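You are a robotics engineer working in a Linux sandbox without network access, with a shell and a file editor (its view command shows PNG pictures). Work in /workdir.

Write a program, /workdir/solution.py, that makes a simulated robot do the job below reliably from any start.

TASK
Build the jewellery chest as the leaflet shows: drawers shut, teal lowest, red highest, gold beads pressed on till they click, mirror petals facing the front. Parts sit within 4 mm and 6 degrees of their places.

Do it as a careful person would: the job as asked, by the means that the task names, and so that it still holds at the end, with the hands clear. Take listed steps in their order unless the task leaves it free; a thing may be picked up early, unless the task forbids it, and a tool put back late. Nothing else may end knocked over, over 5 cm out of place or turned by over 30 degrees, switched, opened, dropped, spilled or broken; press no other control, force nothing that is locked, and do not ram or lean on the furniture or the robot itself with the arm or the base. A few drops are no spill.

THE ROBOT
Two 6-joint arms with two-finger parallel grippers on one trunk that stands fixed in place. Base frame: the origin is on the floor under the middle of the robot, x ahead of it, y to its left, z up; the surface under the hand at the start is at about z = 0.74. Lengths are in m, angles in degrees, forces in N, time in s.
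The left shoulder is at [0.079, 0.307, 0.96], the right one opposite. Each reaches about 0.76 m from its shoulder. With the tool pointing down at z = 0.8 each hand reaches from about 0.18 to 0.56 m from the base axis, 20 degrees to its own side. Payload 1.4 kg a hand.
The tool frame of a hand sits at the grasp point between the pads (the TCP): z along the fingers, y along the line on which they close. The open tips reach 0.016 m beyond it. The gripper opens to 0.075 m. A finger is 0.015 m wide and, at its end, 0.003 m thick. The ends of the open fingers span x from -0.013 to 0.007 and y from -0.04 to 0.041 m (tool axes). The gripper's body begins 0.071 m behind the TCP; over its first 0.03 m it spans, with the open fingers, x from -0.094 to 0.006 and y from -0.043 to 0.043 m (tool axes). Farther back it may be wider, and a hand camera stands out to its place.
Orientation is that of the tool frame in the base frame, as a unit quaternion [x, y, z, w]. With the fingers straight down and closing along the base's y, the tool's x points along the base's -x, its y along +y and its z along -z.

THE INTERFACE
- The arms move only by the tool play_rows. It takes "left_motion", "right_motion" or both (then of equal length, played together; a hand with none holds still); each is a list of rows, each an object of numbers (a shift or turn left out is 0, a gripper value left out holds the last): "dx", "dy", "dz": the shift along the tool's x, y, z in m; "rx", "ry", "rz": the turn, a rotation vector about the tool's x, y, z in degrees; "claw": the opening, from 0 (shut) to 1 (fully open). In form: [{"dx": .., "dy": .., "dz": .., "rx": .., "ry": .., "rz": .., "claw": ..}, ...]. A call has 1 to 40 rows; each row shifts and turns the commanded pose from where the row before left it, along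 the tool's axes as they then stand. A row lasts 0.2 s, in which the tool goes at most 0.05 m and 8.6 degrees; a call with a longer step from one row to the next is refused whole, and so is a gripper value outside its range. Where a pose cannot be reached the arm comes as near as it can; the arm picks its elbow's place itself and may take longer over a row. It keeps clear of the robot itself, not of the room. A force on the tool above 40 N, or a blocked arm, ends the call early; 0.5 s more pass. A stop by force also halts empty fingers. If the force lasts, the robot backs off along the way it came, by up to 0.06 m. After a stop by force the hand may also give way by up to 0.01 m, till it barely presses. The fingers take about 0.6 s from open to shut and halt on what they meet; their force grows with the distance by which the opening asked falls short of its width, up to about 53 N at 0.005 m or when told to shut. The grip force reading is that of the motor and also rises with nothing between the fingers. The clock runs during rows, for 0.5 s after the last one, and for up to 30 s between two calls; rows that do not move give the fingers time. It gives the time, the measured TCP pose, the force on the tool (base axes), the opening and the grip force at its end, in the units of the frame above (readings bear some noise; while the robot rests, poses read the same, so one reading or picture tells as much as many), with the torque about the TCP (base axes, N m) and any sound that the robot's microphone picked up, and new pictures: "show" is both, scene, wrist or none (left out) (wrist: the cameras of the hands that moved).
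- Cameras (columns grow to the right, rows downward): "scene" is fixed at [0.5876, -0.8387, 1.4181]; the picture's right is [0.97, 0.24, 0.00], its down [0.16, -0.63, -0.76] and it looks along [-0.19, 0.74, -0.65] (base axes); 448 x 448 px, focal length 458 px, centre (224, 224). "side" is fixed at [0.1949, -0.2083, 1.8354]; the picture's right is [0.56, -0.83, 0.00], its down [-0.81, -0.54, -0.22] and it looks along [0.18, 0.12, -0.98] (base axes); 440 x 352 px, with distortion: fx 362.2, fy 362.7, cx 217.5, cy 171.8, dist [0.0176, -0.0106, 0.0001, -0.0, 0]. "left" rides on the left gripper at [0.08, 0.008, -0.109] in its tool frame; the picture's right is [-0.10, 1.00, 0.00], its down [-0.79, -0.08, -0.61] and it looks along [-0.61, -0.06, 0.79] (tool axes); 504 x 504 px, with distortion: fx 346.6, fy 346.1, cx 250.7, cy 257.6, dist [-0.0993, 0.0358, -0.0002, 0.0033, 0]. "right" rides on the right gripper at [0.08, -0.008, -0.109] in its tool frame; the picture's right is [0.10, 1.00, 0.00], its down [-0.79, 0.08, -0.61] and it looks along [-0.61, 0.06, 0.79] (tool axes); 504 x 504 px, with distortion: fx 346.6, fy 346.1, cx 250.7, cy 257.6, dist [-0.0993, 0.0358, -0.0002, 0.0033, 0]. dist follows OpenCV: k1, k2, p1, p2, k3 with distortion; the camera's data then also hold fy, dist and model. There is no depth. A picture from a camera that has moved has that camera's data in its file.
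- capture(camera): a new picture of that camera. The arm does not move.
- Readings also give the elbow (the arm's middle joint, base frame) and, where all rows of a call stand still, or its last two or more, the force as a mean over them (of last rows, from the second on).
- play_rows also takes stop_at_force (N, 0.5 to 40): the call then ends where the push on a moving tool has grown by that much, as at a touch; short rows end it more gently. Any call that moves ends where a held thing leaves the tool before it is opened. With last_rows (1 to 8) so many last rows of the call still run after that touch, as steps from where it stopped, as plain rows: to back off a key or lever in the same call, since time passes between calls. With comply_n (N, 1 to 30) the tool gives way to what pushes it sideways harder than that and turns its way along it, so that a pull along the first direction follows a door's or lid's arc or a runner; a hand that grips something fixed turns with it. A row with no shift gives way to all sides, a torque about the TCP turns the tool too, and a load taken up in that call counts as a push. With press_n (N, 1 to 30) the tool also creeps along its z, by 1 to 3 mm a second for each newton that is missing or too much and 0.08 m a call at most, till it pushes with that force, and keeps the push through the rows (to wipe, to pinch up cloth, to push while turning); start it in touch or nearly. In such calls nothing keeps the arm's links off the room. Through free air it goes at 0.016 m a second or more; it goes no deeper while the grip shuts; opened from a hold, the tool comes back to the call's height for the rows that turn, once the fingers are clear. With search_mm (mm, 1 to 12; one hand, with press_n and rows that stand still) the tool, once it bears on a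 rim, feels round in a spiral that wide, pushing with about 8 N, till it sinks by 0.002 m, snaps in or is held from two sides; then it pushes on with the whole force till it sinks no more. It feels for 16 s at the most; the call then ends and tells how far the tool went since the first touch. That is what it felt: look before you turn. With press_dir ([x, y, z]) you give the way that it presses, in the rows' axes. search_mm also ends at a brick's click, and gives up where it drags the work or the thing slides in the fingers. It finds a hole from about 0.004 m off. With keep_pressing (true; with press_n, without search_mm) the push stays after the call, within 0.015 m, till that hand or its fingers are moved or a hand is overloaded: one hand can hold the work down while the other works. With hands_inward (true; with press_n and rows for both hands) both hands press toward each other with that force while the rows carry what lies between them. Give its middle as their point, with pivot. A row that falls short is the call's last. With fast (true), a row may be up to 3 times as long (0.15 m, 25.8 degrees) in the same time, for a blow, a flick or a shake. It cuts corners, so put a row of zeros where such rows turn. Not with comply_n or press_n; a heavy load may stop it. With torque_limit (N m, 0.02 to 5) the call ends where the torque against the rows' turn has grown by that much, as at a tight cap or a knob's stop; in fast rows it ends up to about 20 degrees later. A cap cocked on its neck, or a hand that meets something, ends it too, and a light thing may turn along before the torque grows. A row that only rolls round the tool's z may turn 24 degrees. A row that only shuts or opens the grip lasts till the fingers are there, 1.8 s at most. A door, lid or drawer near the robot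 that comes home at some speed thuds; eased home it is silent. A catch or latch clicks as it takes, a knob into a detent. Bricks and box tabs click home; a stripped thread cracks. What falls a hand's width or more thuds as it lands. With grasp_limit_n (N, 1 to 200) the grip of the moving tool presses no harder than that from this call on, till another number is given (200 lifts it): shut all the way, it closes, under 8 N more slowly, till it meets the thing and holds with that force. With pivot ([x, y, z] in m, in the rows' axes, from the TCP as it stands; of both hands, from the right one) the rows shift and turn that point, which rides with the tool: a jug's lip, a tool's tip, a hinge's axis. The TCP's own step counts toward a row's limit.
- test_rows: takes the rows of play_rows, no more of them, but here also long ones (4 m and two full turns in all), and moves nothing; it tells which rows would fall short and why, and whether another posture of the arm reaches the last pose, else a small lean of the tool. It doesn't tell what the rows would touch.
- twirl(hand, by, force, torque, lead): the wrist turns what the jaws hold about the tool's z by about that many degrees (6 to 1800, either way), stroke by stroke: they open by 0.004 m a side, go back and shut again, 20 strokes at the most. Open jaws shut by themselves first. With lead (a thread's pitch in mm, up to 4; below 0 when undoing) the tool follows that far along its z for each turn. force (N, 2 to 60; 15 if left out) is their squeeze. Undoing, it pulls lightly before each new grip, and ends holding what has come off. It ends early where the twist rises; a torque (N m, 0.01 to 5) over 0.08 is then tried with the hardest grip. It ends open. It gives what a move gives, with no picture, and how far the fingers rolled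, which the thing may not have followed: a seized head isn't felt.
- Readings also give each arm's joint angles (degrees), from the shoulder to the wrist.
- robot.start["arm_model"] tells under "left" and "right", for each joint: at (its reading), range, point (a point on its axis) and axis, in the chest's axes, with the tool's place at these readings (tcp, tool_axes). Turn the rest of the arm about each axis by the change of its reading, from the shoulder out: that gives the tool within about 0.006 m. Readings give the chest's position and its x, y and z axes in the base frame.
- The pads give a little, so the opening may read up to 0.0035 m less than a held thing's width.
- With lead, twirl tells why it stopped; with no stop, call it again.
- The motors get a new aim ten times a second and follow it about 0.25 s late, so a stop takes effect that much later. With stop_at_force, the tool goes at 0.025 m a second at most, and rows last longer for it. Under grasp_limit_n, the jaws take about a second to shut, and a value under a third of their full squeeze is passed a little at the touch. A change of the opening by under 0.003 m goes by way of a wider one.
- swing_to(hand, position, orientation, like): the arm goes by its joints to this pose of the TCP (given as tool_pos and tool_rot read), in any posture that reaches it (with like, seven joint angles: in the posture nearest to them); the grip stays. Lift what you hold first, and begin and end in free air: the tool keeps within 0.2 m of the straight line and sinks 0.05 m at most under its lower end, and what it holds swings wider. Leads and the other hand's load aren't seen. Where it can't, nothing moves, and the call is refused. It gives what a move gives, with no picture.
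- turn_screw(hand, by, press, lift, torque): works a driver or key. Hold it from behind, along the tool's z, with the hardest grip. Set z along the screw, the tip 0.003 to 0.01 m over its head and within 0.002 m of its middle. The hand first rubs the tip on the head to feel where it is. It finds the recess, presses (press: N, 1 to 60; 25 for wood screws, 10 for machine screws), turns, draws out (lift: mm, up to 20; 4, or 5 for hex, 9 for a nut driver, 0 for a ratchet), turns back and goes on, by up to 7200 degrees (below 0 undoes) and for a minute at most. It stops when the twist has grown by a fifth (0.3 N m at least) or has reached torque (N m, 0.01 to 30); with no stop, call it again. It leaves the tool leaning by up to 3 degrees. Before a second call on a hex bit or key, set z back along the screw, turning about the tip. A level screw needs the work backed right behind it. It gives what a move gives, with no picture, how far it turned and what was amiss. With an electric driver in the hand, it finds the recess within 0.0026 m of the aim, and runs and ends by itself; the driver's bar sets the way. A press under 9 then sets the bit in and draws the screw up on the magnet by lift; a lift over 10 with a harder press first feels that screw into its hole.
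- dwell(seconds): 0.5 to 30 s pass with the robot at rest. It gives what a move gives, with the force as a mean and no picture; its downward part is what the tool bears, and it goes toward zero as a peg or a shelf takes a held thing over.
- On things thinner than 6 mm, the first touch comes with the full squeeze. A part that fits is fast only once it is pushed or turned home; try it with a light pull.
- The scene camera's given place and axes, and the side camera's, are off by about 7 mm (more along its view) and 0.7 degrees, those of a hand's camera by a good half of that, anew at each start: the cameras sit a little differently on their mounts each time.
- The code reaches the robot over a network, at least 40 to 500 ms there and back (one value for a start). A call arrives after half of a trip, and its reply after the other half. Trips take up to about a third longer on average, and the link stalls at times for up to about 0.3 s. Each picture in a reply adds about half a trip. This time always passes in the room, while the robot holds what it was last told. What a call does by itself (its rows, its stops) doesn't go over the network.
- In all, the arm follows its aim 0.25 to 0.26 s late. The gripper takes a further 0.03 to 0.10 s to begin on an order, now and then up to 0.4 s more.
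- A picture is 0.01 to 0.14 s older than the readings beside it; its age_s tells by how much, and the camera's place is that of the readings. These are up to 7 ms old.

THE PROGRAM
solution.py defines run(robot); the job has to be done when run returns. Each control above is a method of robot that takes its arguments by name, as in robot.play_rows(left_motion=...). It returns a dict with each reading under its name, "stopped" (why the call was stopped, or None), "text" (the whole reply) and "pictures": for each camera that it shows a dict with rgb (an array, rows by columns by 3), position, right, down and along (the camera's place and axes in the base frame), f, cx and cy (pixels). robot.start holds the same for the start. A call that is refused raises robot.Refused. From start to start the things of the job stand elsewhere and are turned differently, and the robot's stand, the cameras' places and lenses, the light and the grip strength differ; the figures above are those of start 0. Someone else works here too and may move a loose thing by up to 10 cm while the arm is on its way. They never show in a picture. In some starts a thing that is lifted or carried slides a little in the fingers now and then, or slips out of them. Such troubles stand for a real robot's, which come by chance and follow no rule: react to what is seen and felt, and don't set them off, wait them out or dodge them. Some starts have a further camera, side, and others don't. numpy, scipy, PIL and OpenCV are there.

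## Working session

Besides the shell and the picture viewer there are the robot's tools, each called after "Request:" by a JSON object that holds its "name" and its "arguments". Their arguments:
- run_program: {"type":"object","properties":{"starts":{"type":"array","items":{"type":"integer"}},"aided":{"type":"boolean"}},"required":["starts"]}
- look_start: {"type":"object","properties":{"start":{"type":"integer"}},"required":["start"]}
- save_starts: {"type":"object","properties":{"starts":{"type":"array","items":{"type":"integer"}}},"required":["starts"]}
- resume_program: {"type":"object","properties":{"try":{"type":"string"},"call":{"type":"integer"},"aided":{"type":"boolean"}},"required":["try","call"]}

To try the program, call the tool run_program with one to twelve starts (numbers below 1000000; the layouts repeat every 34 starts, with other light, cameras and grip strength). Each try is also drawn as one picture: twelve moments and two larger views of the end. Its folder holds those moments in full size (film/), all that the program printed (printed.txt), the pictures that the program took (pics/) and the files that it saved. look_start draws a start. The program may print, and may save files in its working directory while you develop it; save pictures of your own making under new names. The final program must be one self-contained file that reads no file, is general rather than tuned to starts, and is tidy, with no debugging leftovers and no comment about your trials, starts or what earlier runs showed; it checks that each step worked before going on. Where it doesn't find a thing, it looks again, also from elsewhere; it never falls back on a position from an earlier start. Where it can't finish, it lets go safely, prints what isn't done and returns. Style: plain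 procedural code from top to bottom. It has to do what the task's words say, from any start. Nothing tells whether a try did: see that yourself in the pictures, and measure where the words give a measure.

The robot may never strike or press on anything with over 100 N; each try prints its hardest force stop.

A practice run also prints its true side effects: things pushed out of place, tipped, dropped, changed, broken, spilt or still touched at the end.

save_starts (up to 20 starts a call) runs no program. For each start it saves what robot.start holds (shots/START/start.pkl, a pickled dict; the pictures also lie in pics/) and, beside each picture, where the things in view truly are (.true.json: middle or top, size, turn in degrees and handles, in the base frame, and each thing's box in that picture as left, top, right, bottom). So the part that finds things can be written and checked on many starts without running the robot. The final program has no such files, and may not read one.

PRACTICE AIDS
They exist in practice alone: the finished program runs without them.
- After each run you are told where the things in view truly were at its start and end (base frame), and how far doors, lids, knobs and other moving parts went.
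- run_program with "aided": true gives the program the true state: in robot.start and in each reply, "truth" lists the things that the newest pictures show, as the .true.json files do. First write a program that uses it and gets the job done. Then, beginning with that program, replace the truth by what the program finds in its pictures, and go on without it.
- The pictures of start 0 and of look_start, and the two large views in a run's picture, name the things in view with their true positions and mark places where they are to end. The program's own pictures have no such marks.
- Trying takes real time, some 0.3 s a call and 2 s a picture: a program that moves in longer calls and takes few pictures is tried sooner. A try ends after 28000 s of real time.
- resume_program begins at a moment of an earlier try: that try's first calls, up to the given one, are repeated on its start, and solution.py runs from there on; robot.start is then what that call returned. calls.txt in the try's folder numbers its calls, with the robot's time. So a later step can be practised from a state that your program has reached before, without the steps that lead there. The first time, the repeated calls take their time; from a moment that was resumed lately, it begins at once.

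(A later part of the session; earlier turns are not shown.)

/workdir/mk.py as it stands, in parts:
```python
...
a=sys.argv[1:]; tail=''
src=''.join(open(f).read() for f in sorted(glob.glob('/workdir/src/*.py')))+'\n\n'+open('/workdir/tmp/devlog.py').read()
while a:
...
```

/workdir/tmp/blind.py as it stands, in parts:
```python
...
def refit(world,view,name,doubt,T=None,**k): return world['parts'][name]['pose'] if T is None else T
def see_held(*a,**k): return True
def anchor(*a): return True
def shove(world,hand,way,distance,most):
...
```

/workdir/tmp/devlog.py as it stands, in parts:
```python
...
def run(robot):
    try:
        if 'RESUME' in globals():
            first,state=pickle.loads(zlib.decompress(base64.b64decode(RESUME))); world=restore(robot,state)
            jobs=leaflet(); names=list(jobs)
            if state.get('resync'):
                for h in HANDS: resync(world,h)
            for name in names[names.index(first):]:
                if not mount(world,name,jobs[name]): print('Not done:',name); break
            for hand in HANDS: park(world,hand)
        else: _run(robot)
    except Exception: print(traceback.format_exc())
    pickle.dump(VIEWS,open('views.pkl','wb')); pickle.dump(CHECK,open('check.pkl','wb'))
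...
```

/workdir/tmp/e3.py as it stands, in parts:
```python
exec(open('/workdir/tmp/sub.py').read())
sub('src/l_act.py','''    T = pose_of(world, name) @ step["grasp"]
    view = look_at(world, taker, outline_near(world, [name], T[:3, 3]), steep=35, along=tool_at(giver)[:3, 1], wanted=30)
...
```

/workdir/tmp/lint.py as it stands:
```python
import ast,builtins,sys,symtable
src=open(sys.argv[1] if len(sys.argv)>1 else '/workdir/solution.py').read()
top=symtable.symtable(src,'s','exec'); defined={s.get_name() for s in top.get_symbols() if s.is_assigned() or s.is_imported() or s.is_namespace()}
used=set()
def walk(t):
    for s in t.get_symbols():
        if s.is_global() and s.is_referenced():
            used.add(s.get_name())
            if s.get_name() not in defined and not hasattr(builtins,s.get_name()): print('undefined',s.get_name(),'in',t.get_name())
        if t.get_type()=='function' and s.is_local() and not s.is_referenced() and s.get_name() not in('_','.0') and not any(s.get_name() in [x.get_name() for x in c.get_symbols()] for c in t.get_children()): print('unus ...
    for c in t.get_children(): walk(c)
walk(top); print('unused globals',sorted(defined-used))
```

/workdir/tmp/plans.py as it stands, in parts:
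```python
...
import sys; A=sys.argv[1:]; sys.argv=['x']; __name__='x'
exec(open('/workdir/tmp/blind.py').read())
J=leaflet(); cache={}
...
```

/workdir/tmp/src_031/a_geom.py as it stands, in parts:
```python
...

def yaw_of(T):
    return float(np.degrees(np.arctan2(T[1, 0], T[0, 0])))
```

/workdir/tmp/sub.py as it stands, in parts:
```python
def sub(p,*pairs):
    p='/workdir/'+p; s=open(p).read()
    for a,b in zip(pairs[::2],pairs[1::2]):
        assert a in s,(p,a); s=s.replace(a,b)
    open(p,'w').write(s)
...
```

Request:
{"name": "run_program", "arguments": {"starts": [69,75,72,70]}}

```text
start 69: the program ran to its end; ended at 90 s after 38 calls; force stops 0; side effects: chest side is still touched; picture: runs/033_start69/film.png
truly, at the start (base frame, m): chest side panel middle [0.48, 0.031, 0.816], turned 0.0 degrees; chest side panel middle [0.48, 0.089, 0.816], turned 0.0 degrees; chest back panel middle [0.48, 0.151, 0.816], turned 0.0 degrees; marble chest top middle [0.372, 0.259, 0.759], turned -20.0 degrees; teal chest drawer middle [0.353, -0.265, 0.765], turned -90.0 degrees; purple chest drawer middle [0.483, -0.265, 0.765], turned -90.0 degrees; red chest drawer middle [0.483, -0.395, 0.765], turned -90.0 degrees; tall crest petal middle [0.341, 0.034, 0.791], turned 0.0 degrees; short crest petal middle [0.34, 0.092, 0.779], turned 0.0 degrees; short crest petal middle [0.34, 0.15, 0.779], turned 0.0 degrees; gold drawer bead middle [0.345, -0.365, 0.755], turned -90.0 degrees; gold drawer bead middle [0.345, -0.415, 0.755], turned -90.0 degrees; gold drawer bead middle [0.345, -0.465, 0.755], turned -90.0 degrees; grey project board middle [0.405, -0.1, 0.753], turned -90.0 degrees; marble chest plinth middle [0.453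, -0.1, 0.759], turned -90.0 degrees; chest leaflet middle [0.7, -0.034, 0.873], turned -86.0 degrees
truly, at the end (base frame, m): chest side panel middle [0.451, -0.062, 0.859], turned 0.0 degrees; chest side panel middle [0.48, 0.089, 0.816], turned 0.0 degrees; chest back panel middle [0.48, 0.151, 0.816], turned 0.0 degrees; marble chest top middle [0.372, 0.259, 0.759], turned -20.0 degrees; teal chest drawer middle [0.353, -0.265, 0.765], turned -90.0 degrees; purple chest drawer middle [0.483, -0.265, 0.765], turned -90.0 degrees; red chest drawer middle [0.483, -0.395, 0.765], turned -90.0 degrees; tall crest petal middle [0.341, 0.034, 0.791], turned 0.0 degrees; short crest petal middle [0.34, 0.092, 0.779], turned 0.0 degrees; short crest petal middle [0.34, 0.15, 0.779], turned 0.0 degrees; gold drawer bead middle [0.345, -0.365, 0.755], turned -90.0 degrees; gold drawer bead middle [0.345, -0.415, 0.755], turned -90.0 degrees; gold drawer bead middle [0.345, -0.465, 0.755], turned -90.0 degrees; marble chest plinth middle [0.453, -0.1, 0.759], turned -90.0 degrees; grey project board middle [0.405, -0.1, 0.753], turned -90.0 degrees; chest leaflet middle [0.7, -0.034, 0.873], turned -86.0 degrees
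Traceback (most recent call last):
  File "solution.py", line 1857, in run
    else: _run(robot)
          ~~~~^^^^^^^
  File "solution.py", line 1738, in run
    if not mount(world, name, jobs[name]):
           ~~~~~^^^^^^^^^^^^^^^^^^^^^^^^^
  File "solution.py", line 1840, in mount
    r=_mount(world,name,job)
  File "solution.py", line 1725, in mount
    if put(world, name, job, goal) and seat(world, name, job, goal):
       ~~~^^^^^^^^^^^^^^^^^^^^^^^^
  File "solution.py", line 1771, in g
    try: r=f(*a,**k)
           ~^^^^^^^^
  File "solution.py", line 1605, in put
    if (take_aim(world, name, job, goal) and arrive(world, hand, near @ inverse(part["pose"]), way, 8, 1.2)
        ~~~~~~~~^^^^^^^^^^^^^^^^^^^^^^^^
  File "solution.py", line 1771, in g
    try: r=f(*a,**k)
           ~^^^^^^^^
  File "solution.py", line 1516, in take_aim
    views, watch = [own] * anchored, None
                   ~~~~~~^~~~~~~~~~
TypeError: can't multiply sequence by non-int of type 'numpy.bool'

start 75: the program ran to its end; ended at 86 s after 38 calls; force stops 0; side effects: chest side is still touched; picture: runs/033_start75/film.png
truly, at the start (base frame, m): chest side panel middle [0.53, 0.081, 0.816], turned 0.0 degrees; chest side panel middle [0.53, 0.139, 0.816], turned 0.0 degrees; chest back panel middle [0.53, 0.201, 0.816], turned 0.0 degrees; marble chest top middle [0.431, 0.351, 0.759], turned -119.0 degrees; teal chest drawer middle [0.403, -0.215, 0.765], turned -90.0 degrees; purple chest drawer middle [0.533, -0.215, 0.765], turned -90.0 degrees; red chest drawer middle [0.533, -0.345, 0.765], turned -90.0 degrees; tall crest petal middle [0.391, 0.084, 0.791], turned 0.0 degrees; short crest petal middle [0.39, 0.142, 0.779], turned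 0.0 degrees; short crest petal middle [0.39, 0.2, 0.779], turned 0.0 degrees; gold drawer bead middle [0.407, -0.305, 0.755], turned -28.0 degrees; gold drawer bead middle [0.395, -0.365, 0.755], turned -90.0 degrees; gold drawer bead middle [0.395, -0.415, 0.755], turned -90.0 degrees; grey project board middle [0.455, -0.05, 0.753], turned -90.0 degrees; marble chest plinth middle [0.503, -0.05, 0.759], turned -90.0 degrees; chest leaflet middle [0.749, 0.037, 0.873], turned -90.0 degrees
truly, at the end (base frame, m): chest side panel middle [0.502, -0.012, 0.859], turned -1.0 degrees; chest side panel middle [0.53, 0.139, 0.816], turned 0.0 degrees; chest back panel middle [0.53, 0.201, 0.816], turned 0.0 degrees; marble chest top middle [0.431, 0.351, 0.759], turned -119.0 degrees; teal chest drawer middle [0.403, -0.215, 0.765], turned -90.0 degrees; purple chest drawer middle [0.533, -0.215, 0.765], turned -90.0 degrees; red chest drawer middle [0.533, -0.345, 0.765], turned -90.0 degrees; tall crest petal middle [0.391, 0.084, 0.791], turned 0.0 degrees; short crest petal middle [0.39, 0.142, 0.779], turned 0.0 degrees; short crest petal middle [0.39, 0.2, 0.779], turned 0.0 degrees; gold drawer bead middle [0.407, -0.305, 0.755], turned -28.0 degrees; gold drawer bead middle [0.395, -0.365, 0.755], turned -90.0 degrees; gold drawer bead middle [0.395, -0.415, 0.755], turned -90.0 degrees; marble chest plinth middle [0.503, -0.05, 0.759], turned -90.0 degrees; grey project board middle [0.455, -0.05, 0.753], turned -90.0 degrees; chest leaflet middle [0.749, 0.037, 0.873], turned -90.0 degrees
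Traceback (most recent call last):
  File "solution.py", line 1857, in run
    else: _run(robot)
          ~~~~^^^^^^^
  File "solution.py", line 1738, in run
    if not mount(world, name, jobs[name]):
           ~~~~~^^^^^^^^^^^^^^^^^^^^^^^^^
  File "solution.py", line 1840, in mount
    r=_mount(world,name,job)
  File "solution.py", line 1725, in mount
    if put(world, name, job, goal) and seat(world, name, job, goal):
       ~~~^^^^^^^^^^^^^^^^^^^^^^^^
  File "solution.py", line 1771, in g
    try: r=f(*a,**k)
           ~^^^^^^^^
  File "solution.py", line 1605, in put
    if (take_aim(world, name, job, goal) and arrive(world, hand, near @ inverse(part["pose"]), way, 8, 1.2)
        ~~~~~~~~^^^^^^^^^^^^^^^^^^^^^^^^
  File "solution.py", line 1771, in g
    try: r=f(*a,**k)
           ~^^^^^^^^
  File "solution.py", line 1516, in take_aim
    views, watch = [own] * anchored, None
                   ~~~~~~^~~~~~~~~~
TypeError: can't multiply sequence by non-int of type 'numpy.bool'

start 72: the program ran to its end; ended at 107 s after 40 calls; force stops 0; side effects: chest side is still touched; picture: runs/033_start72/film.png
truly, at the start (base frame, m): chest side panel middle [0.58, -0.019, 0.816], turned 0.0 degrees; chest side panel middle [0.58, 0.039, 0.816], turned 0.0 degrees; chest back panel middle [0.58, 0.101, 0.816], turned 0.0 degrees; marble chest top middle [0.428, 0.206, 0.759], turned 27.0 degrees; teal chest drawer middle [0.453, -0.315, 0.765], turned -90.0 degrees; purple chest drawer middle [0.583, -0.315, 0.765], turned -90.0 degrees; red chest drawer middle [0.583, -0.445, 0.765], turned -90.0 degrees; tall crest petal middle [0.441, -0.016, 0.791], turned 0.0 degrees; short crest petal middle [0.44, 0.042, 0.779], turned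 0.0 degrees; short crest petal middle [0.44, 0.1, 0.779], turned 0.0 degrees; gold drawer bead middle [0.445, -0.415, 0.755], turned -90.0 degrees; gold drawer bead middle [0.445, -0.465, 0.755], turned -90.0 degrees; gold drawer bead middle [0.445, -0.515, 0.755], turned -90.0 degrees; grey project board middle [0.505, -0.15, 0.753], turned -90.0 degrees; marble chest plinth middle [0.553, -0.15, 0.759], turned -90.0 degrees
truly, at the end (base frame, m): chest side panel middle [0.551, -0.108, 0.854], turned 0.0 degrees; chest side panel middle [0.58, 0.039, 0.816], turned 0.0 degrees; chest back panel middle [0.58, 0.101, 0.816], turned 0.0 degrees; marble chest top middle [0.428, 0.206, 0.759], turned 27.0 degrees; teal chest drawer middle [0.453, -0.315, 0.765], turned -90.0 degrees; purple chest drawer middle [0.583, -0.315, 0.765], turned -90.0 degrees; red chest drawer middle [0.583, -0.445, 0.765], turned -90.0 degrees; tall crest petal middle [0.441, -0.016, 0.791], turned 0.0 degrees; short crest petal middle [0.44, 0.042, 0.779], turned 0.0 degrees; short crest petal middle [0.44, 0.1, 0.779], turned 0.0 degrees; gold drawer bead middle [0.445, -0.415, 0.755], turned -90.0 degrees; gold drawer bead middle [0.445, -0.465, 0.755], turned -90.0 degrees; gold drawer bead middle [0.445, -0.515, 0.755], turned -90.0 degrees; marble chest plinth middle [0.553, -0.15, 0.759], turned -90.0 degrees; grey project board middle [0.505, -0.15, 0.753], turned -90.0 degrees; chest leaflet middle [0.815, -0.202, 0.873], turned -91.0 degrees
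Traceback (most recent call last):
  File "solution.py", line 1857, in run
    else: _run(robot)
          ~~~~^^^^^^^
  File "solution.py", line 1738, in run
    if not mount(world, name, jobs[name]):
           ~~~~~^^^^^^^^^^^^^^^^^^^^^^^^^
  File "solution.py", line 1840, in mount
    r=_mount(world,name,job)
  File "solution.py", line 1725, in mount
    if put(world, name, job, goal) and seat(world, name, job, goal):
       ~~~^^^^^^^^^^^^^^^^^^^^^^^^
  File "solution.py", line 1771, in g
    try: r=f(*a,**k)
           ~^^^^^^^^
  File "solution.py", line 1605, in put
    if (take_aim(world, name, job, goal) and arrive(world, hand, near @ inverse(part["pose"]), way, 8, 1.2)
        ~~~~~~~~^^^^^^^^^^^^^^^^^^^^^^^^
  File "solution.py", line 1771, in g
    try: r=f(*a,**k)
           ~^^^^^^^^
  File "solution.py", line 1516, in take_aim
    views, watch = [own] * anchored, None
                   ~~~~~~^~~~~~~~~~
TypeError: can't multiply sequence by non-int of type 'numpy.bool'

start 70: the program ran to its end; ended at 99 s after 36 calls; force stops 0; side effects: chest side is still touched; picture: runs/033_start70/film.png
truly, at the start (base frame, m): chest side panel middle [0.53, 0.031, 0.816], turned 0.0 degrees; chest side panel middle [0.53, 0.089, 0.816], turned 0.0 degrees; chest back panel middle [0.53, 0.151, 0.816], turned 0.0 degrees; marble chest top middle [0.501, 0.281, 0.759], turned -125.0 degrees; teal chest drawer middle [0.403, -0.265, 0.765], turned -90.0 degrees; purple chest drawer middle [0.533, -0.265, 0.765], turned -90.0 degrees; red chest drawer middle [0.533, -0.395, 0.765], turned -90.0 degrees; tall crest petal middle [0.391, 0.034, 0.791], turned 0.0 degrees; short crest petal middle [0.39, 0.092, 0.779], turned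 0.0 degrees; short crest petal middle [0.39, 0.15, 0.779], turned 0.0 degrees; gold drawer bead middle [0.395, -0.365, 0.755], turned -90.0 degrees; gold drawer bead middle [0.395, -0.415, 0.755], turned -90.0 degrees; gold drawer bead middle [0.38, -0.446, 0.755], turned 0.0 degrees; grey project board middle [0.455, -0.1, 0.753], turned -90.0 degrees; marble chest plinth middle [0.503, -0.1, 0.759], turned -90.0 degrees
truly, at the end (base frame, m): chest side panel middle [0.502, -0.061, 0.857], turned 0.0 degrees; chest side panel middle [0.53, 0.089, 0.816], turned 0.0 degrees; chest back panel middle [0.53, 0.151, 0.816], turned 0.0 degrees; marble chest top middle [0.501, 0.281, 0.759], turned -125.0 degrees; teal chest drawer middle [0.403, -0.265, 0.765], turned -90.0 degrees; purple chest drawer middle [0.533, -0.265, 0.765], turned -90.0 degrees; red chest drawer middle [0.533, -0.395, 0.765], turned -90.0 degrees; tall crest petal middle [0.391, 0.034, 0.791], turned 0.0 degrees; short crest petal middle [0.39, 0.092, 0.779], turned 0.0 degrees; short crest petal middle [0.39, 0.15, 0.779], turned 0.0 degrees; gold drawer bead middle [0.395, -0.365, 0.755], turned -90.0 degrees; gold drawer bead middle [0.395, -0.415, 0.755], turned -90.0 degrees; gold drawer bead middle [0.38, -0.446, 0.755], turned 0.0 degrees; marble chest plinth middle [0.503, -0.1, 0.759], turned -90.0 degrees; grey project board middle [0.455, -0.1, 0.753], turned -90.0 degrees; chest leaflet middle [0.785, -0.146, 0.873], turned -82.0 degrees
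Traceback (most recent call last):
  File "solution.py", line 1857, in run
    else: _run(robot)
          ~~~~^^^^^^^
  File "solution.py", line 1738, in run
    if not mount(world, name, jobs[name]):
           ~~~~~^^^^^^^^^^^^^^^^^^^^^^^^^
  File "solution.py", line 1840, in mount
    r=_mount(world,name,job)
  File "solution.py", line 1725, in mount
    if put(world, name, job, goal) and seat(world, name, job, goal):
       ~~~^^^^^^^^^^^^^^^^^^^^^^^^
  File "solution.py", line 1771, in g
    try: r=f(*a,**k)
           ~^^^^^^^^
  File "solution.py", line 1605, in put
    if (take_aim(world, name, job, goal) and arrive(world, hand, near @ inverse(part["pose"]), way, 8, 1.2)
        ~~~~~~~~^^^^^^^^^^^^^^^^^^^^^^^^
  File "solution.py", line 1771, in g
    try: r=f(*a,**k)
           ~^^^^^^^^
  File "solution.py", line 1516, in take_aim
    views, watch = [own] * anchored, None
                   ~~~~~~^~~~~~~~~~
TypeError: can't multiply sequence by non-int of type 'numpy.bool'
```

```bash
cd /workdir && python - <<'E'
import sys,re; sys.path.insert(0,'tmp')
from sub import *
sub('src/l_act.py','views, watch = [own] * anchored, None','views, watch = [own] if anchored else [], None')
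s=open('src/a_geom.py').read(); i=s.index('\n\n\ndef yaw_of'); j=s.index('\n',s.index('return',i)); open('src/a_geom.py','w').write(s[:i]+s[j:])
sub('tmp/blind.py','def anchor(*a): return True','def anchor(*a): return np.bool_(np.random.rand()<0.7)')
sub('tmp/blind.py','def see_held(*a,**k): return True','def see_held(*a,**k): return np.True_')
sub('tmp/devlog.py','print(traceback.format_exc())','print(traceback.format_exc()[-450:])')
E
tail -5 src/a_geom.py; head -4 src/b_arm.py; OMP_NUM_THREADS=1 python tmp/blind.py 7 -f "red" -v; python mk.py; python tmp/lint.py | grep undefined
```

```text
    return pose(position, turn(Z * yaw) @ turn(-Y * pitch) @ turn(X * roll) @ np.diag([-1.0, 1, -1]))


def part_pose(position, yaw=0.0):
    return pose(position, turn(Z * yaw))


# ---------------------------------------------------------------- the arms and their errors

7 [503. -50. 748.] [-443.   50.  212.] robot 344s looks 40 cpu {'travel': 18, 'viewpoint': 21, 'plan': 15}
   red drawer         ok r[-21 0 23] 3s
   first bead         ok r[5 0 11] 3s | viewpoint FAILED | viewpoint FAILED
   second bead        ok r[-1 0 12] 2s
   third bead         ok r[-1 0 12] 2s
   first short petal  ok l[1 0 27] 2s
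   second short petal ok r[0 -5 30] 2s
   tall petal         ok l[-6 0 52] 2s
undefined RESUME in run
```

Request:
{"name": "run_program", "arguments": {"starts": [69,75,72,70]}}

```text
start 69: the program ran to its end; ended at 423 s after 193 calls; force stops 0; side effects: none; picture: runs/034_start69/film.png
truly, at the start (base frame, m): chest side panel middle [0.48, 0.031, 0.816], turned 0.0 degrees; chest side panel middle [0.48, 0.089, 0.816], turned 0.0 degrees; chest back panel middle [0.48, 0.151, 0.816], turned 0.0 degrees; marble chest top middle [0.372, 0.259, 0.759], turned -20.0 degrees; teal chest drawer middle [0.353, -0.265, 0.765], turned -90.0 degrees; purple chest drawer middle [0.483, -0.265, 0.765], turned -90.0 degrees; red chest drawer middle [0.483, -0.395, 0.765], turned -90.0 degrees; tall crest petal middle [0.341, 0.034, 0.791], turned 0.0 degrees; short crest petal middle [0.34, 0.092, 0.779], turned 0.0 degrees; short crest petal middle [0.34, 0.15, 0.779], turned 0.0 degrees; gold drawer bead middle [0.345, -0.365, 0.755], turned -90.0 degrees; gold drawer bead middle [0.345, -0.415, 0.755], turned -90.0 degrees; gold drawer bead middle [0.345, -0.465, 0.755], turned -90.0 degrees; grey project board middle [0.405, -0.1, 0.753], turned -90.0 degrees; marble chest plinth middle [0.453, -0.1, 0.759], turned -90.0 degrees; chest leaflet middle [0.7, -0.034, 0.873], turned -86.0 degrees
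truly, at the end (base frame, m): chest side panel middle [0.447, -0.061, 0.828], turned 0.0 degrees; chest side panel middle [0.444, -0.102, 0.822], turned -179.0 degrees; chest back panel middle [0.48, 0.151, 0.816], turned 0.0 degrees; marble chest top middle [0.372, 0.259, 0.759], turned -20.0 degrees; teal chest drawer middle [0.353, -0.265, 0.765], turned -90.0 degrees; purple chest drawer middle [0.483, -0.265, 0.765], turned -90.0 degrees; red chest drawer middle [0.483, -0.395, 0.765], turned -90.0 degrees; tall crest petal middle [0.341, 0.034, 0.791], turned 0.0 degrees; short crest petal middle [0.34, 0.092, 0.779], turned 0.0 degrees; short crest petal middle [0.34, 0.15, 0.779], turned 0.0 degrees; gold drawer bead middle [0.345, -0.365, 0.755], turned -90.0 degrees; gold drawer bead middle [0.345, -0.415, 0.755], turned -90.0 degrees; gold drawer bead middle [0.345, -0.465, 0.755], turned -90.0 degrees
Not done: second side panel, back panel, top, teal drawer, purple drawer, red drawer, first bead, second bead, third bead, first short petal, second short petal, tall petal

start 75: the program ran to its end; ended at 606 s after 237 calls; force stops 0; side effects: none; picture: runs/034_start75/film.png
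truly, at the start (base frame, m): chest side panel middle [0.53, 0.081, 0.816], turned 0.0 degrees; chest side panel middle [0.53, 0.139, 0.816], turned 0.0 degrees; chest back panel middle [0.53, 0.201, 0.816], turned 0.0 degrees; marble chest top middle [0.431, 0.351, 0.759], turned -119.0 degrees; teal chest drawer middle [0.403, -0.215, 0.765], turned -90.0 degrees; purple chest drawer middle [0.533, -0.215, 0.765], turned -90.0 degrees; red chest drawer middle [0.533, -0.345, 0.765], turned -90.0 degrees; tall crest petal middle [0.391, 0.084, 0.791], turned 0.0 degrees; short crest petal middle [0.39, 0.142, 0.779], turned 0.0 degrees; short crest petal middle [0.39, 0.2, 0.779], turned 0.0 degrees; gold drawer bead middle [0.407, -0.305, 0.755], turned -28.0 degrees; gold drawer bead middle [0.395, -0.365, 0.755], turned -90.0 degrees; gold drawer bead middle [0.395, -0.415, 0.755], turned -90.0 degrees; grey project board middle [0.455, -0.05, 0.753], turned -90.0 degrees; marble chest plinth middle [0.503, -0.05, 0.759], turned -90.0 degrees; chest leaflet middle [0.749, 0.037, 0.873], turned -90.0 degrees
truly, at the end (base frame, m): chest side panel middle [0.505, -0.01, 0.82], turned 0.0 degrees; chest side panel middle [0.505, -0.09, 0.82], turned 180.0 degrees; chest back panel middle [0.541, -0.05, 0.82], turned 89.0 degrees; marble chest top middle [0.506, -0.05, 0.889], turned -91.0 degrees; teal chest drawer middle [0.403, -0.215, 0.765], turned -90.0 degrees; purple chest drawer middle [0.533, -0.215, 0.765], turned -90.0 degrees; red chest drawer middle [0.533, -0.345, 0.765], turned -90.0 degrees; tall crest petal middle [0.391, 0.084, 0.791], turned 0.0 degrees; short crest petal middle [0.39, 0.142, 0.779], turned 0.0 degrees; short crest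 petal middle [0.39, 0.2, 0.779], turned 0.0 degrees; gold drawer bead middle [0.407, -0.305, 0.755], turned -28.0 degrees; gold drawer bead middle [0.395, -0.365, 0.755], turned -90.0 degrees; gold drawer bead middle [0.395, -0.415, 0.755], turned -90.0 degrees
Not done: teal drawer, purple drawer, red drawer, first bead, second bead, third bead, first short petal, second short petal, tall petal

start 72: the program ran to its end; ended at 1750 s after 690 calls; force stops 0; side effects: none; picture: runs/034_start72/film.png
truly, at the start (base frame, m): chest side panel middle [0.58, -0.019, 0.816], turned 0.0 degrees; chest side panel middle [0.58, 0.039, 0.816], turned 0.0 degrees; chest back panel middle [0.58, 0.101, 0.816], turned 0.0 degrees; marble chest top middle [0.428, 0.206, 0.759], turned 27.0 degrees; teal chest drawer middle [0.453, -0.315, 0.765], turned -90.0 degrees; purple chest drawer middle [0.583, -0.315, 0.765], turned -90.0 degrees; red chest drawer middle [0.583, -0.445, 0.765], turned -90.0 degrees; tall crest petal middle [0.441, -0.016, 0.791], turned 0.0 degrees; short crest petal middle [0.44, 0.042, 0.779], turned 0.0 degrees; short crest petal middle [0.44, 0.1, 0.779], turned 0.0 degrees; gold drawer bead middle [0.445, -0.415, 0.755], turned -90.0 degrees; gold drawer bead middle [0.445, -0.465, 0.755], turned -90.0 degrees; gold drawer bead middle [0.445, -0.515, 0.755], turned -90.0 degrees; grey project board middle [0.505, -0.15, 0.753], turned -90.0 degrees; marble chest plinth middle [0.553, -0.15, 0.759], turned -90.0 degrees
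truly, at the end (base frame, m): chest side panel middle [0.556, -0.11, 0.82], turned 0.0 degrees; chest side panel middle [0.556, -0.19, 0.82], turned -180.0 degrees; chest back panel middle [0.594, -0.151, 0.82], turned -90.0 degrees; marble chest top middle [0.565, -0.15, 0.894], turned -90.0 degrees; teal chest drawer middle [0.545, -0.151, 0.787], turned -90.0 degrees; purple chest drawer middle [0.545, -0.15, 0.823], turned -90.0 degrees; red chest drawer middle [0.49, -0.338, 0.789], turned -93.0 degrees; tall crest petal middle [0.441, -0.016, 0.791], turned 0.0 degrees; short crest petal middle [0.542, -0.185, 0.9], turned -92.0 degrees; short crest petal middle [0.543, -0.112, 0.9], turned -90.0 degrees; gold drawer bead middle [0.505, -0.15, 0.823], turned 90.0 degrees; gold drawer bead middle [0.504, -0.15, 0.787], turned 90.0 degrees; gold drawer bead middle [0.4, -0.377, 0.755], turned 171.0 degrees
Not done: third bead
Not done: first short petal
Not done: second short petal
Not done: tall petal
The chest is built.

start 70: the program ran to its end; ended at 1577 s after 573 calls; force stops 0; side effects: none; picture: runs/034_start70/film.png
truly, at the start (base frame, m): chest side panel middle [0.53, 0.031, 0.816], turned 0.0 degrees; chest side panel middle [0.53, 0.089, 0.816], turned 0.0 degrees; chest back panel middle [0.53, 0.151, 0.816], turned 0.0 degrees; marble chest top middle [0.501, 0.281, 0.759], turned -125.0 degrees; teal chest drawer middle [0.403, -0.265, 0.765], turned -90.0 degrees; purple chest drawer middle [0.533, -0.265, 0.765], turned -90.0 degrees; red chest drawer middle [0.533, -0.395, 0.765], turned -90.0 degrees; tall crest petal middle [0.391, 0.034, 0.791], turned 0.0 degrees; short crest petal middle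 [0.39, 0.092, 0.779], turned 0.0 degrees; short crest petal middle [0.39, 0.15, 0.779], turned 0.0 degrees; gold drawer bead middle [0.395, -0.365, 0.755], turned -90.0 degrees; gold drawer bead middle [0.395, -0.415, 0.755], turned -90.0 degrees; gold drawer bead middle [0.38, -0.446, 0.755], turned 0.0 degrees; grey project board middle [0.455, -0.1, 0.753], turned -90.0 degrees; marble chest plinth middle [0.503, -0.1, 0.759], turned -90.0 degrees
truly, at the end (base frame, m): chest side panel middle [0.506, -0.059, 0.82], turned 0.0 degrees; chest side panel middle [0.506, -0.14, 0.82], turned -180.0 degrees; chest back panel middle [0.541, -0.1, 0.82], turned 90.0 degrees; marble chest top middle [0.507, -0.1, 0.889], turned -90.0 degrees; teal chest drawer middle [0.495, -0.1, 0.787], turned -90.0 degrees; purple chest drawer middle [0.496, -0.099, 0.823], turned -90.0 degrees; red chest drawer middle [0.494, -0.1, 0.859], turned -89.0 degrees; tall crest petal middle [0.523, -0.1, 0.929], turned -90.0 degrees; short crest petal middle [0.523, -0.136, 0.917], turned -89.0 degrees; short crest petal middle [0.523, -0.063, 0.917], turned -90.0 degrees; gold drawer bead middle [0.455, -0.099, 0.823], turned 90.0 degrees; gold drawer bead middle [0.454, -0.101, 0.859], turned 91.0 degrees; gold drawer bead middle [0.455, -0.1, 0.787], turned 90.0 degrees
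The chest is built.
```

View /workdir/runs/034_start70/film.png

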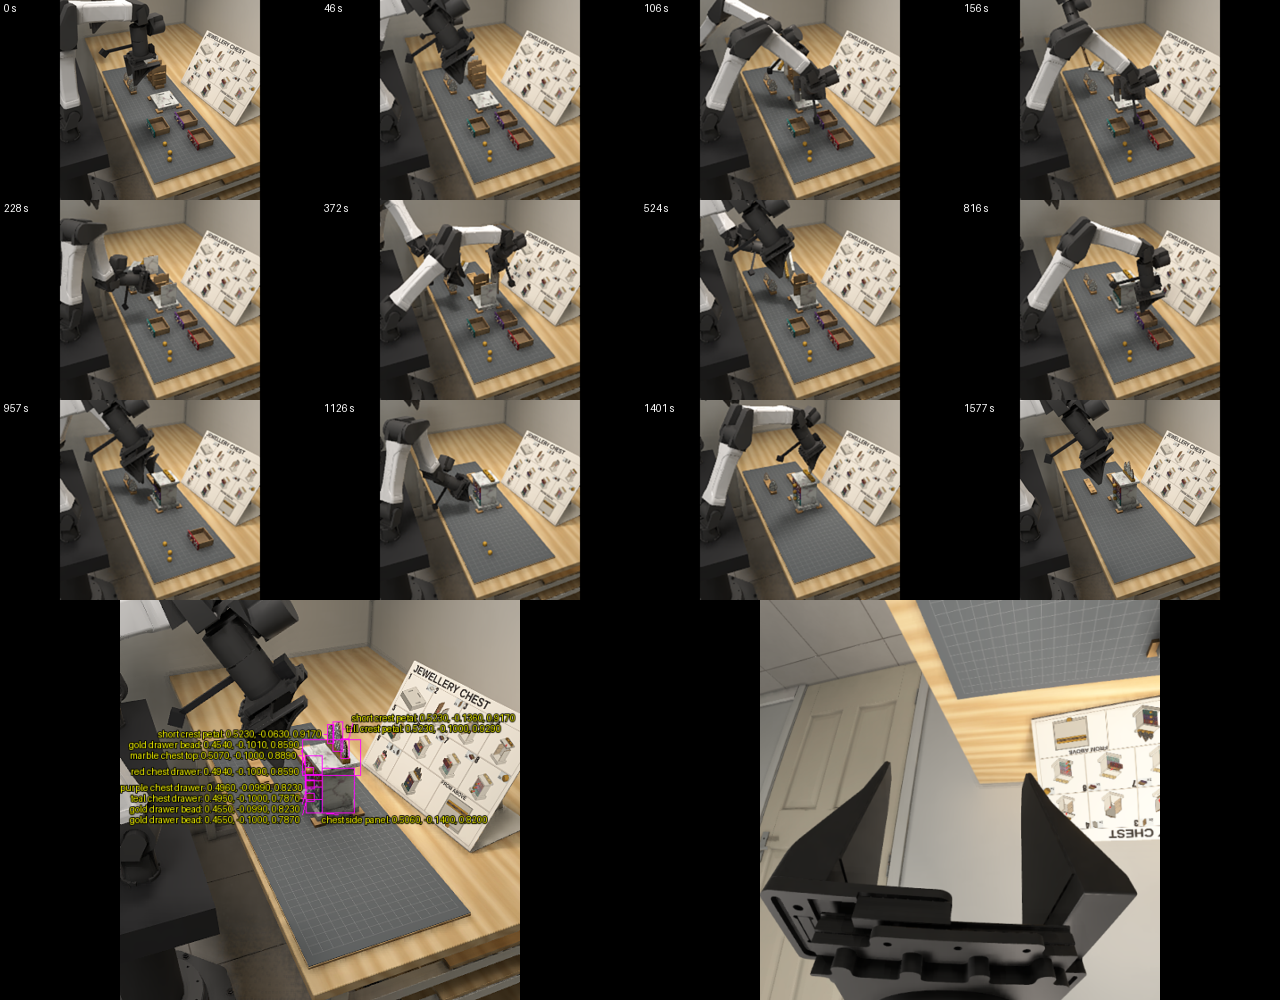

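```bash
cd /workdir; W=150 ./lg 034_start69 "===== second side" 120
```

```text
120 ===== second side panel
120 plan second side panel 0.6s [('right', -24, 0, 95, 0.7, 0.0, -0.7, 5), ('left', 24, 0, 95, -1.0, 0.0, -0.3, 5)]
120 > pick second side panel
 137 look#15 r  [-1.5 1.9 -1.8 0.1 0 0.3]
 137 fit 15 side [0.5 0.1 0.1 0.1 0.2 0] 0.86
  142 claw right 0.00 -> 4.40
144 > hand_over second side panel
 156 look#16 l  [2.9 4.1 -0.3 0 0.5 0.1]
 156 fit 16 side [2.5 -3.7 -0.5 -0.3 0 -0.6] 0.90
 165 look#17 l  [-6.9 4.9 1.5 0.4 -0.9 0.5]
 165 fit 17 side [0.4 0.2 0.3 1 -0.2 -0.2] 0.76
  172 claw left 0.00 -> 4.50
  174 claw right 26.40 -> 26.30
176 > put second side panel T[1.5 -44 22 0 0 180]
 195 > take_aim second side panel T[1.5 -44 22 0 0 180]
  195 look#18 l UNPLACED None
  195 fit 18 plinth [1.9 2.1 1.7 0.1 0 0] 0.91
  203 look#19 r  [0.9 -2.5 0 0 -0.1 -0.4]
  203 fit 19 plinth [0.6 -0.3 0 0 0.1 -0.1] 0.96
  203 fit 18 19 side [-1.4 -1 0.2 -0.5 0.4 0.6] 0.86
 210 > peck second side panel T[1.5 -44 22 0 0 180] arr
  212 stroke l [1.6 -1.2 1 -0.8 -0.7 0.6]  tip [3 -2.4 1.3]
  212 > rub left [0 0 -1] -3
  215 pecked [2.8 -1.6 5.3 -1 -0.7 0.7]
 215 > drive second side panel T[1.5 -44 22 0 0 180]
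  215 shove 7.34
  216   push [-0.3 0 -0.8 -0.1 -0.3 0.3] lead [-2 1.7 -10.8 0.3 0.4 -0.1] F [0.7, -0.8, 0.0]
  217   push [0.6 0.9 -1.7 -0.3 -0.6 0.5] lead [-2.9 1 -14.3 0.5 0.8 -0.4] F [-0.8, 0.6, 2.9]
  218   push [0.6 0.7 -1.9 -0.3 -0.8 0.7] lead [-3.1 0.9 -16.5 0.5 1.2 -0.8] F [-1.6, 2.6, 3.4]
  218 > rub left [0 0 -1] 0
  220 shove 5.35
  221   push [-0.9 0.5 -0.2 0.1 -0.6 0.1] lead [-1.4 1.3 -11.4 0 0.6 0.2] F [-1.3, 0.1, 1.8]
  222   push [-0.9 0.4 -0.6 0 -0.5 0.2] lead [-1.1 1.3 -14.7 0.1 0.8 0.1] F [-3.2, 2.4, 1.6]
  223   push [-0.9 0.8 -0.8 0 -0.7 0.3] lead [-0.9 0.8 -16.5 0 1.1 -0.2] F [-2.0, 3.1, 3.7]
  223 > rub left [0 0 -1] 0
  226 shove 5.07
  227   push [-1.3 0 0.9 0.2 -0.2 -0.2] lead [-1 1.8 -12.5 0 0.3 0.4] F [0.3, 0.1, 1.8]
  228   push [-0.7 0.3 0 0.2 -0.3 0.1] lead [-1.2 1.6 -14.2 -0.1 0.4 0.2] F [-1.7, 2.6, 3.4]
  228   push [-0.7 0.3 -0.1 0.2 -0.4 0.3] lead [-0.9 1.6 -16.6 -0.2 0.6 0] F [-2.3, 3.0, 4.2]
  228 > rub left [0 0 -1] 0
 231 < drive False 
 239 > take_aim second side panel T[1.5 -44 22 0 0 180]
  239 look#20 l UNPLACED None
  239 fit 20 plinth [0.1 -2 -1.8 -0.1 0.1 -0.2] 0.25
  244 look#21 r  [-1.9 -0.6 -1 0 0 -0.3]
  244 fit 21 plinth [0.1 -0.3 0 0 0 0] 0.16
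  248 look#22 r  [-0.8 0.3 -0.6 0.1 0 0]
  248 fit 22 plinth [-0.2 -0.3 -0.1 0 0 -0.1] 0.20
  253 look#23 r  [0 -1.2 -0.2 0 -0.1 -0.1]
  253 fit 23 plinth [0.3 -0.3 0 0 0 -0.2] 0.19
 257 > take_aim second side panel T[1.5 -44 22 0 0 180]
  257 look#24 l UNPLACED None
  257 fit 24 plinth [0.3 -0.1 -0.7 -0.1 0 -0.5] 0.25
  261 look#25 r  [-1.3 1 -0.4 0.1 0.1 0]
  261 fit 25 plinth [0 -0.1 0 0 0 -0.1] 0.28
  266 look#26 r  [1.6 -1.5 -0.2 0.1 0 -0.1]
  266 fit 26 plinth [-1.3 -0.3 0 0 0 0] 0.27
  269 look#27 r  [0.2 -1.3 -0.3 0 0.2 -0.1]
  269 fit 27 plinth [0.3 -0.6 -0.1 0 0 0.2] 0.30
272 < put False cpu 14.4
272 plan second side panel 0.5s [('left', 24, 0, 94, -1.0, 0.0, -0.2, 4)]
272 > put second side panel T[1.5 -44 22 0 0 180]
 283 > take_aim second side panel T[1.5 -44 22 0 0 180]
  283 look#28 l UNPLACED None
  283 fit 28 plinth [0.2 0.4 1.3 0.1 -0.1 -0.1] 0.28
  288 look#29 r  [-1.1 -0.1 -0.1 0 -0.1 -0.1]
  288 fit 29 plinth [0.7 -0.1 0 0 0 -0.3] 0.23
  290 look#30 r  [-1.3 -0.4 -0.4 0 0.1 -0.2]
  290 fit 30 plinth [0.7 -0.2 0 0 0 -0.2] 0.21
  295 look#31 r  [-0.2 -0.8 0.3 -0.1 -0.1 -0.2]
  295 fit 31 plinth [0 -0.3 0 0 0 0] 0.23
 300 > take_aim second side panel T[1.5 -44 22 0 0 180]
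  300 look#32 l UNPLACED None
  300 fit 32 plinth [0.1 -0.2 0.1 0 0 -0.1] 0.23
  304 look#33 r  [0.2 0.2 -0.3 0.1 0 0.2]
  304 fit 33 plinth [0.4 -0.1 0.1 0 0 -0.2] 0.13
  309 look#34 r  [-0.1 -0.8 -0.3 0 0 -0.1]
  309 fit 34 plinth [0.6 -0.5 0 0 0 0] 0.19
  314 look#35 r  [0.1 -0.7 0.3 0 0.1 -0.2]
  314 fit 35 plinth [-2.8 -0.1 -0.1 0 0 1.2] 0.17
 325 > take_aim second side panel T[1.5 -44 22 0 0 180]
  325 look#36 l UNPLACED None
  325 fit 36 plinth [0.4 0.2 1.4 0.1 -0.1 -0.3] 0.28
  332 look#37 r  [0 -0.8 0.1 0.1 0.2 0]
  332 fit 37 plinth [0.1 0 0.1 0 -0.1 0.4] 0.25
  335 look#38 r  [0.4 0.9 -0.6 0.1 0 0.3]
  335 fit 38 plinth [0.3 -0.1 0 0 0 -0.1] 0.09
  338 look#39 r  [-0.7 -0.6 -0.2 0.1 -0.1 -0.1]
  338 fit 39 plinth [-2 0 -0.1 0 -0.1 1] 0.16
341 < put False cpu 14.9
341 plan second side panel 0.4s [('left', 24, 0, 94, -1.0, 0.0, -0.2, 4)]
341 > put second side panel T[1.5 -44 22 0 0 180]
 350 > take_aim second side panel T[1.5 -44 22 0 0 180]
  350 look#40 l UNPLACED None
  350 fit 40 plinth [0.4 -0.1 1.3 0.1 -0.1 -0.3] 0.28
  357 look#41 r  [0.6 -1 0.5 -0.1 -0.1 -0.1]
  357 fit 41 plinth [0.4 -0.5 0 0 0 0.1] 0.25
  361 look#42 r  [0.2 0.9 -0.1 0.1 0 0.1]
  361 fit 42 plinth [-0.1 0 0 0 0 0] 0.10
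  364 look#43 r  [-0.5 -0.4 -0.2 0.1 0.1 -0.1]
  364 fit 43 plinth [-0.5 0 0 0 0 0.2] 0.22
 368 > take_aim second side panel T[1.5 -44 22 0 0 180]
  368 look#44 l UNPLACED None
  368 fit 44 plinth [0.2 0.6 1.4 0.1 -0.1 -0.1] 0.24
  372 look#45 r  [-0.6 0.5 -0.1 0.1 0.1 0.1]
  372 fit 45 plinth [0.7 -0.1 0.1 0 0 -0.3] 0.20
  378 look#46 r  [0.2 -0.1 -0.1 0 -0.1 0]
  378 fit 46 plinth [0.4 -0.3 0 0 0 -0.2] 0.19
  382 look#47 r  [-0.6 0.7 -0.1 0 0 0.1]
  382 fit 47 plinth [-0.7 0.1 0 0 0 0.1] 0.25
 386 > take_aim second side panel T[1.5 -44 22 0 0 180]
  386 look#48 l UNPLACED None
  386 fit 48 plinth [0 0.1 0 0 0 0] 0.24
  390 look#49 r  [-0.1 0.4 -0.5 0 -0.1 0]
  390 fit 49 plinth [0.6 0 0.1 0 0 0] 0.26
  394 look#50 r  [0.4 0.7 -0.3 0.1 0 0.1]
  394 fit 50 plinth [0 -0.1 -0.1 0 0 0] 0.19
  399 look#51 r  [-0.1 -0.8 0.2 0.1 0.1 0]
  399 fit 51 plinth [0.1 0 0 0 0 0] 0.08
402 < put False cpu 15.4
```

```bash
cd /workdir && W=170 ./lg 034_start75 "===== teal" 60
```

```text
543 ===== teal drawer
543 plan teal drawer 1.6s [('left', 13, 38, 33, 0.8, 0.0, -0.6, 3)]
543 > pick teal drawer
 564 look#41 l  [-2.3 -1.7 -0.3 0.1 0 -0.1]
 564 fit 41 teal [1 -0.4 0 -0.2 0.6 -0.3] 0.80
564 < pick False 
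564 > find teal drawer
 578 look#42 r  [-0.8 0 -0.2 0.1 0 0]
 578 fit 42 teal [0 0 0.3 -0.1 -0.1 0] 0.90
578 plan teal drawer 0.5s [('right', 13, 38, 33, 0.8, 0.0, -0.6, 3)]
578 > pick teal drawer
 587 look#43 r  [-1.5 1.5 -0.1 -0.1 0 0.1]
 587 fit 43 teal [0.8 -0.3 -0.3 -0.1 0.8 -0.6] 0.77
587 < pick False 
587 > find teal drawer
 594 look#44 r  [-1.1 1.5 0 -0.2 0 0.3]
 594 fit 44 teal [0 0.1 -0.3 -0.3 0.1 -0.1] 0.90
594 plan teal drawer 0.4s [('right', -21, 0, 23, 0.6, 0.0, -0.8, 6)]
594 > pick teal drawer
 601 !! None ["right hand out of reach, approached as far as the arm can: row 2 (row 2: the arm would meet the robot's body; short by 0.007 m and 1.0 degrees)"] [20.3 -15
601 < pick False 
```

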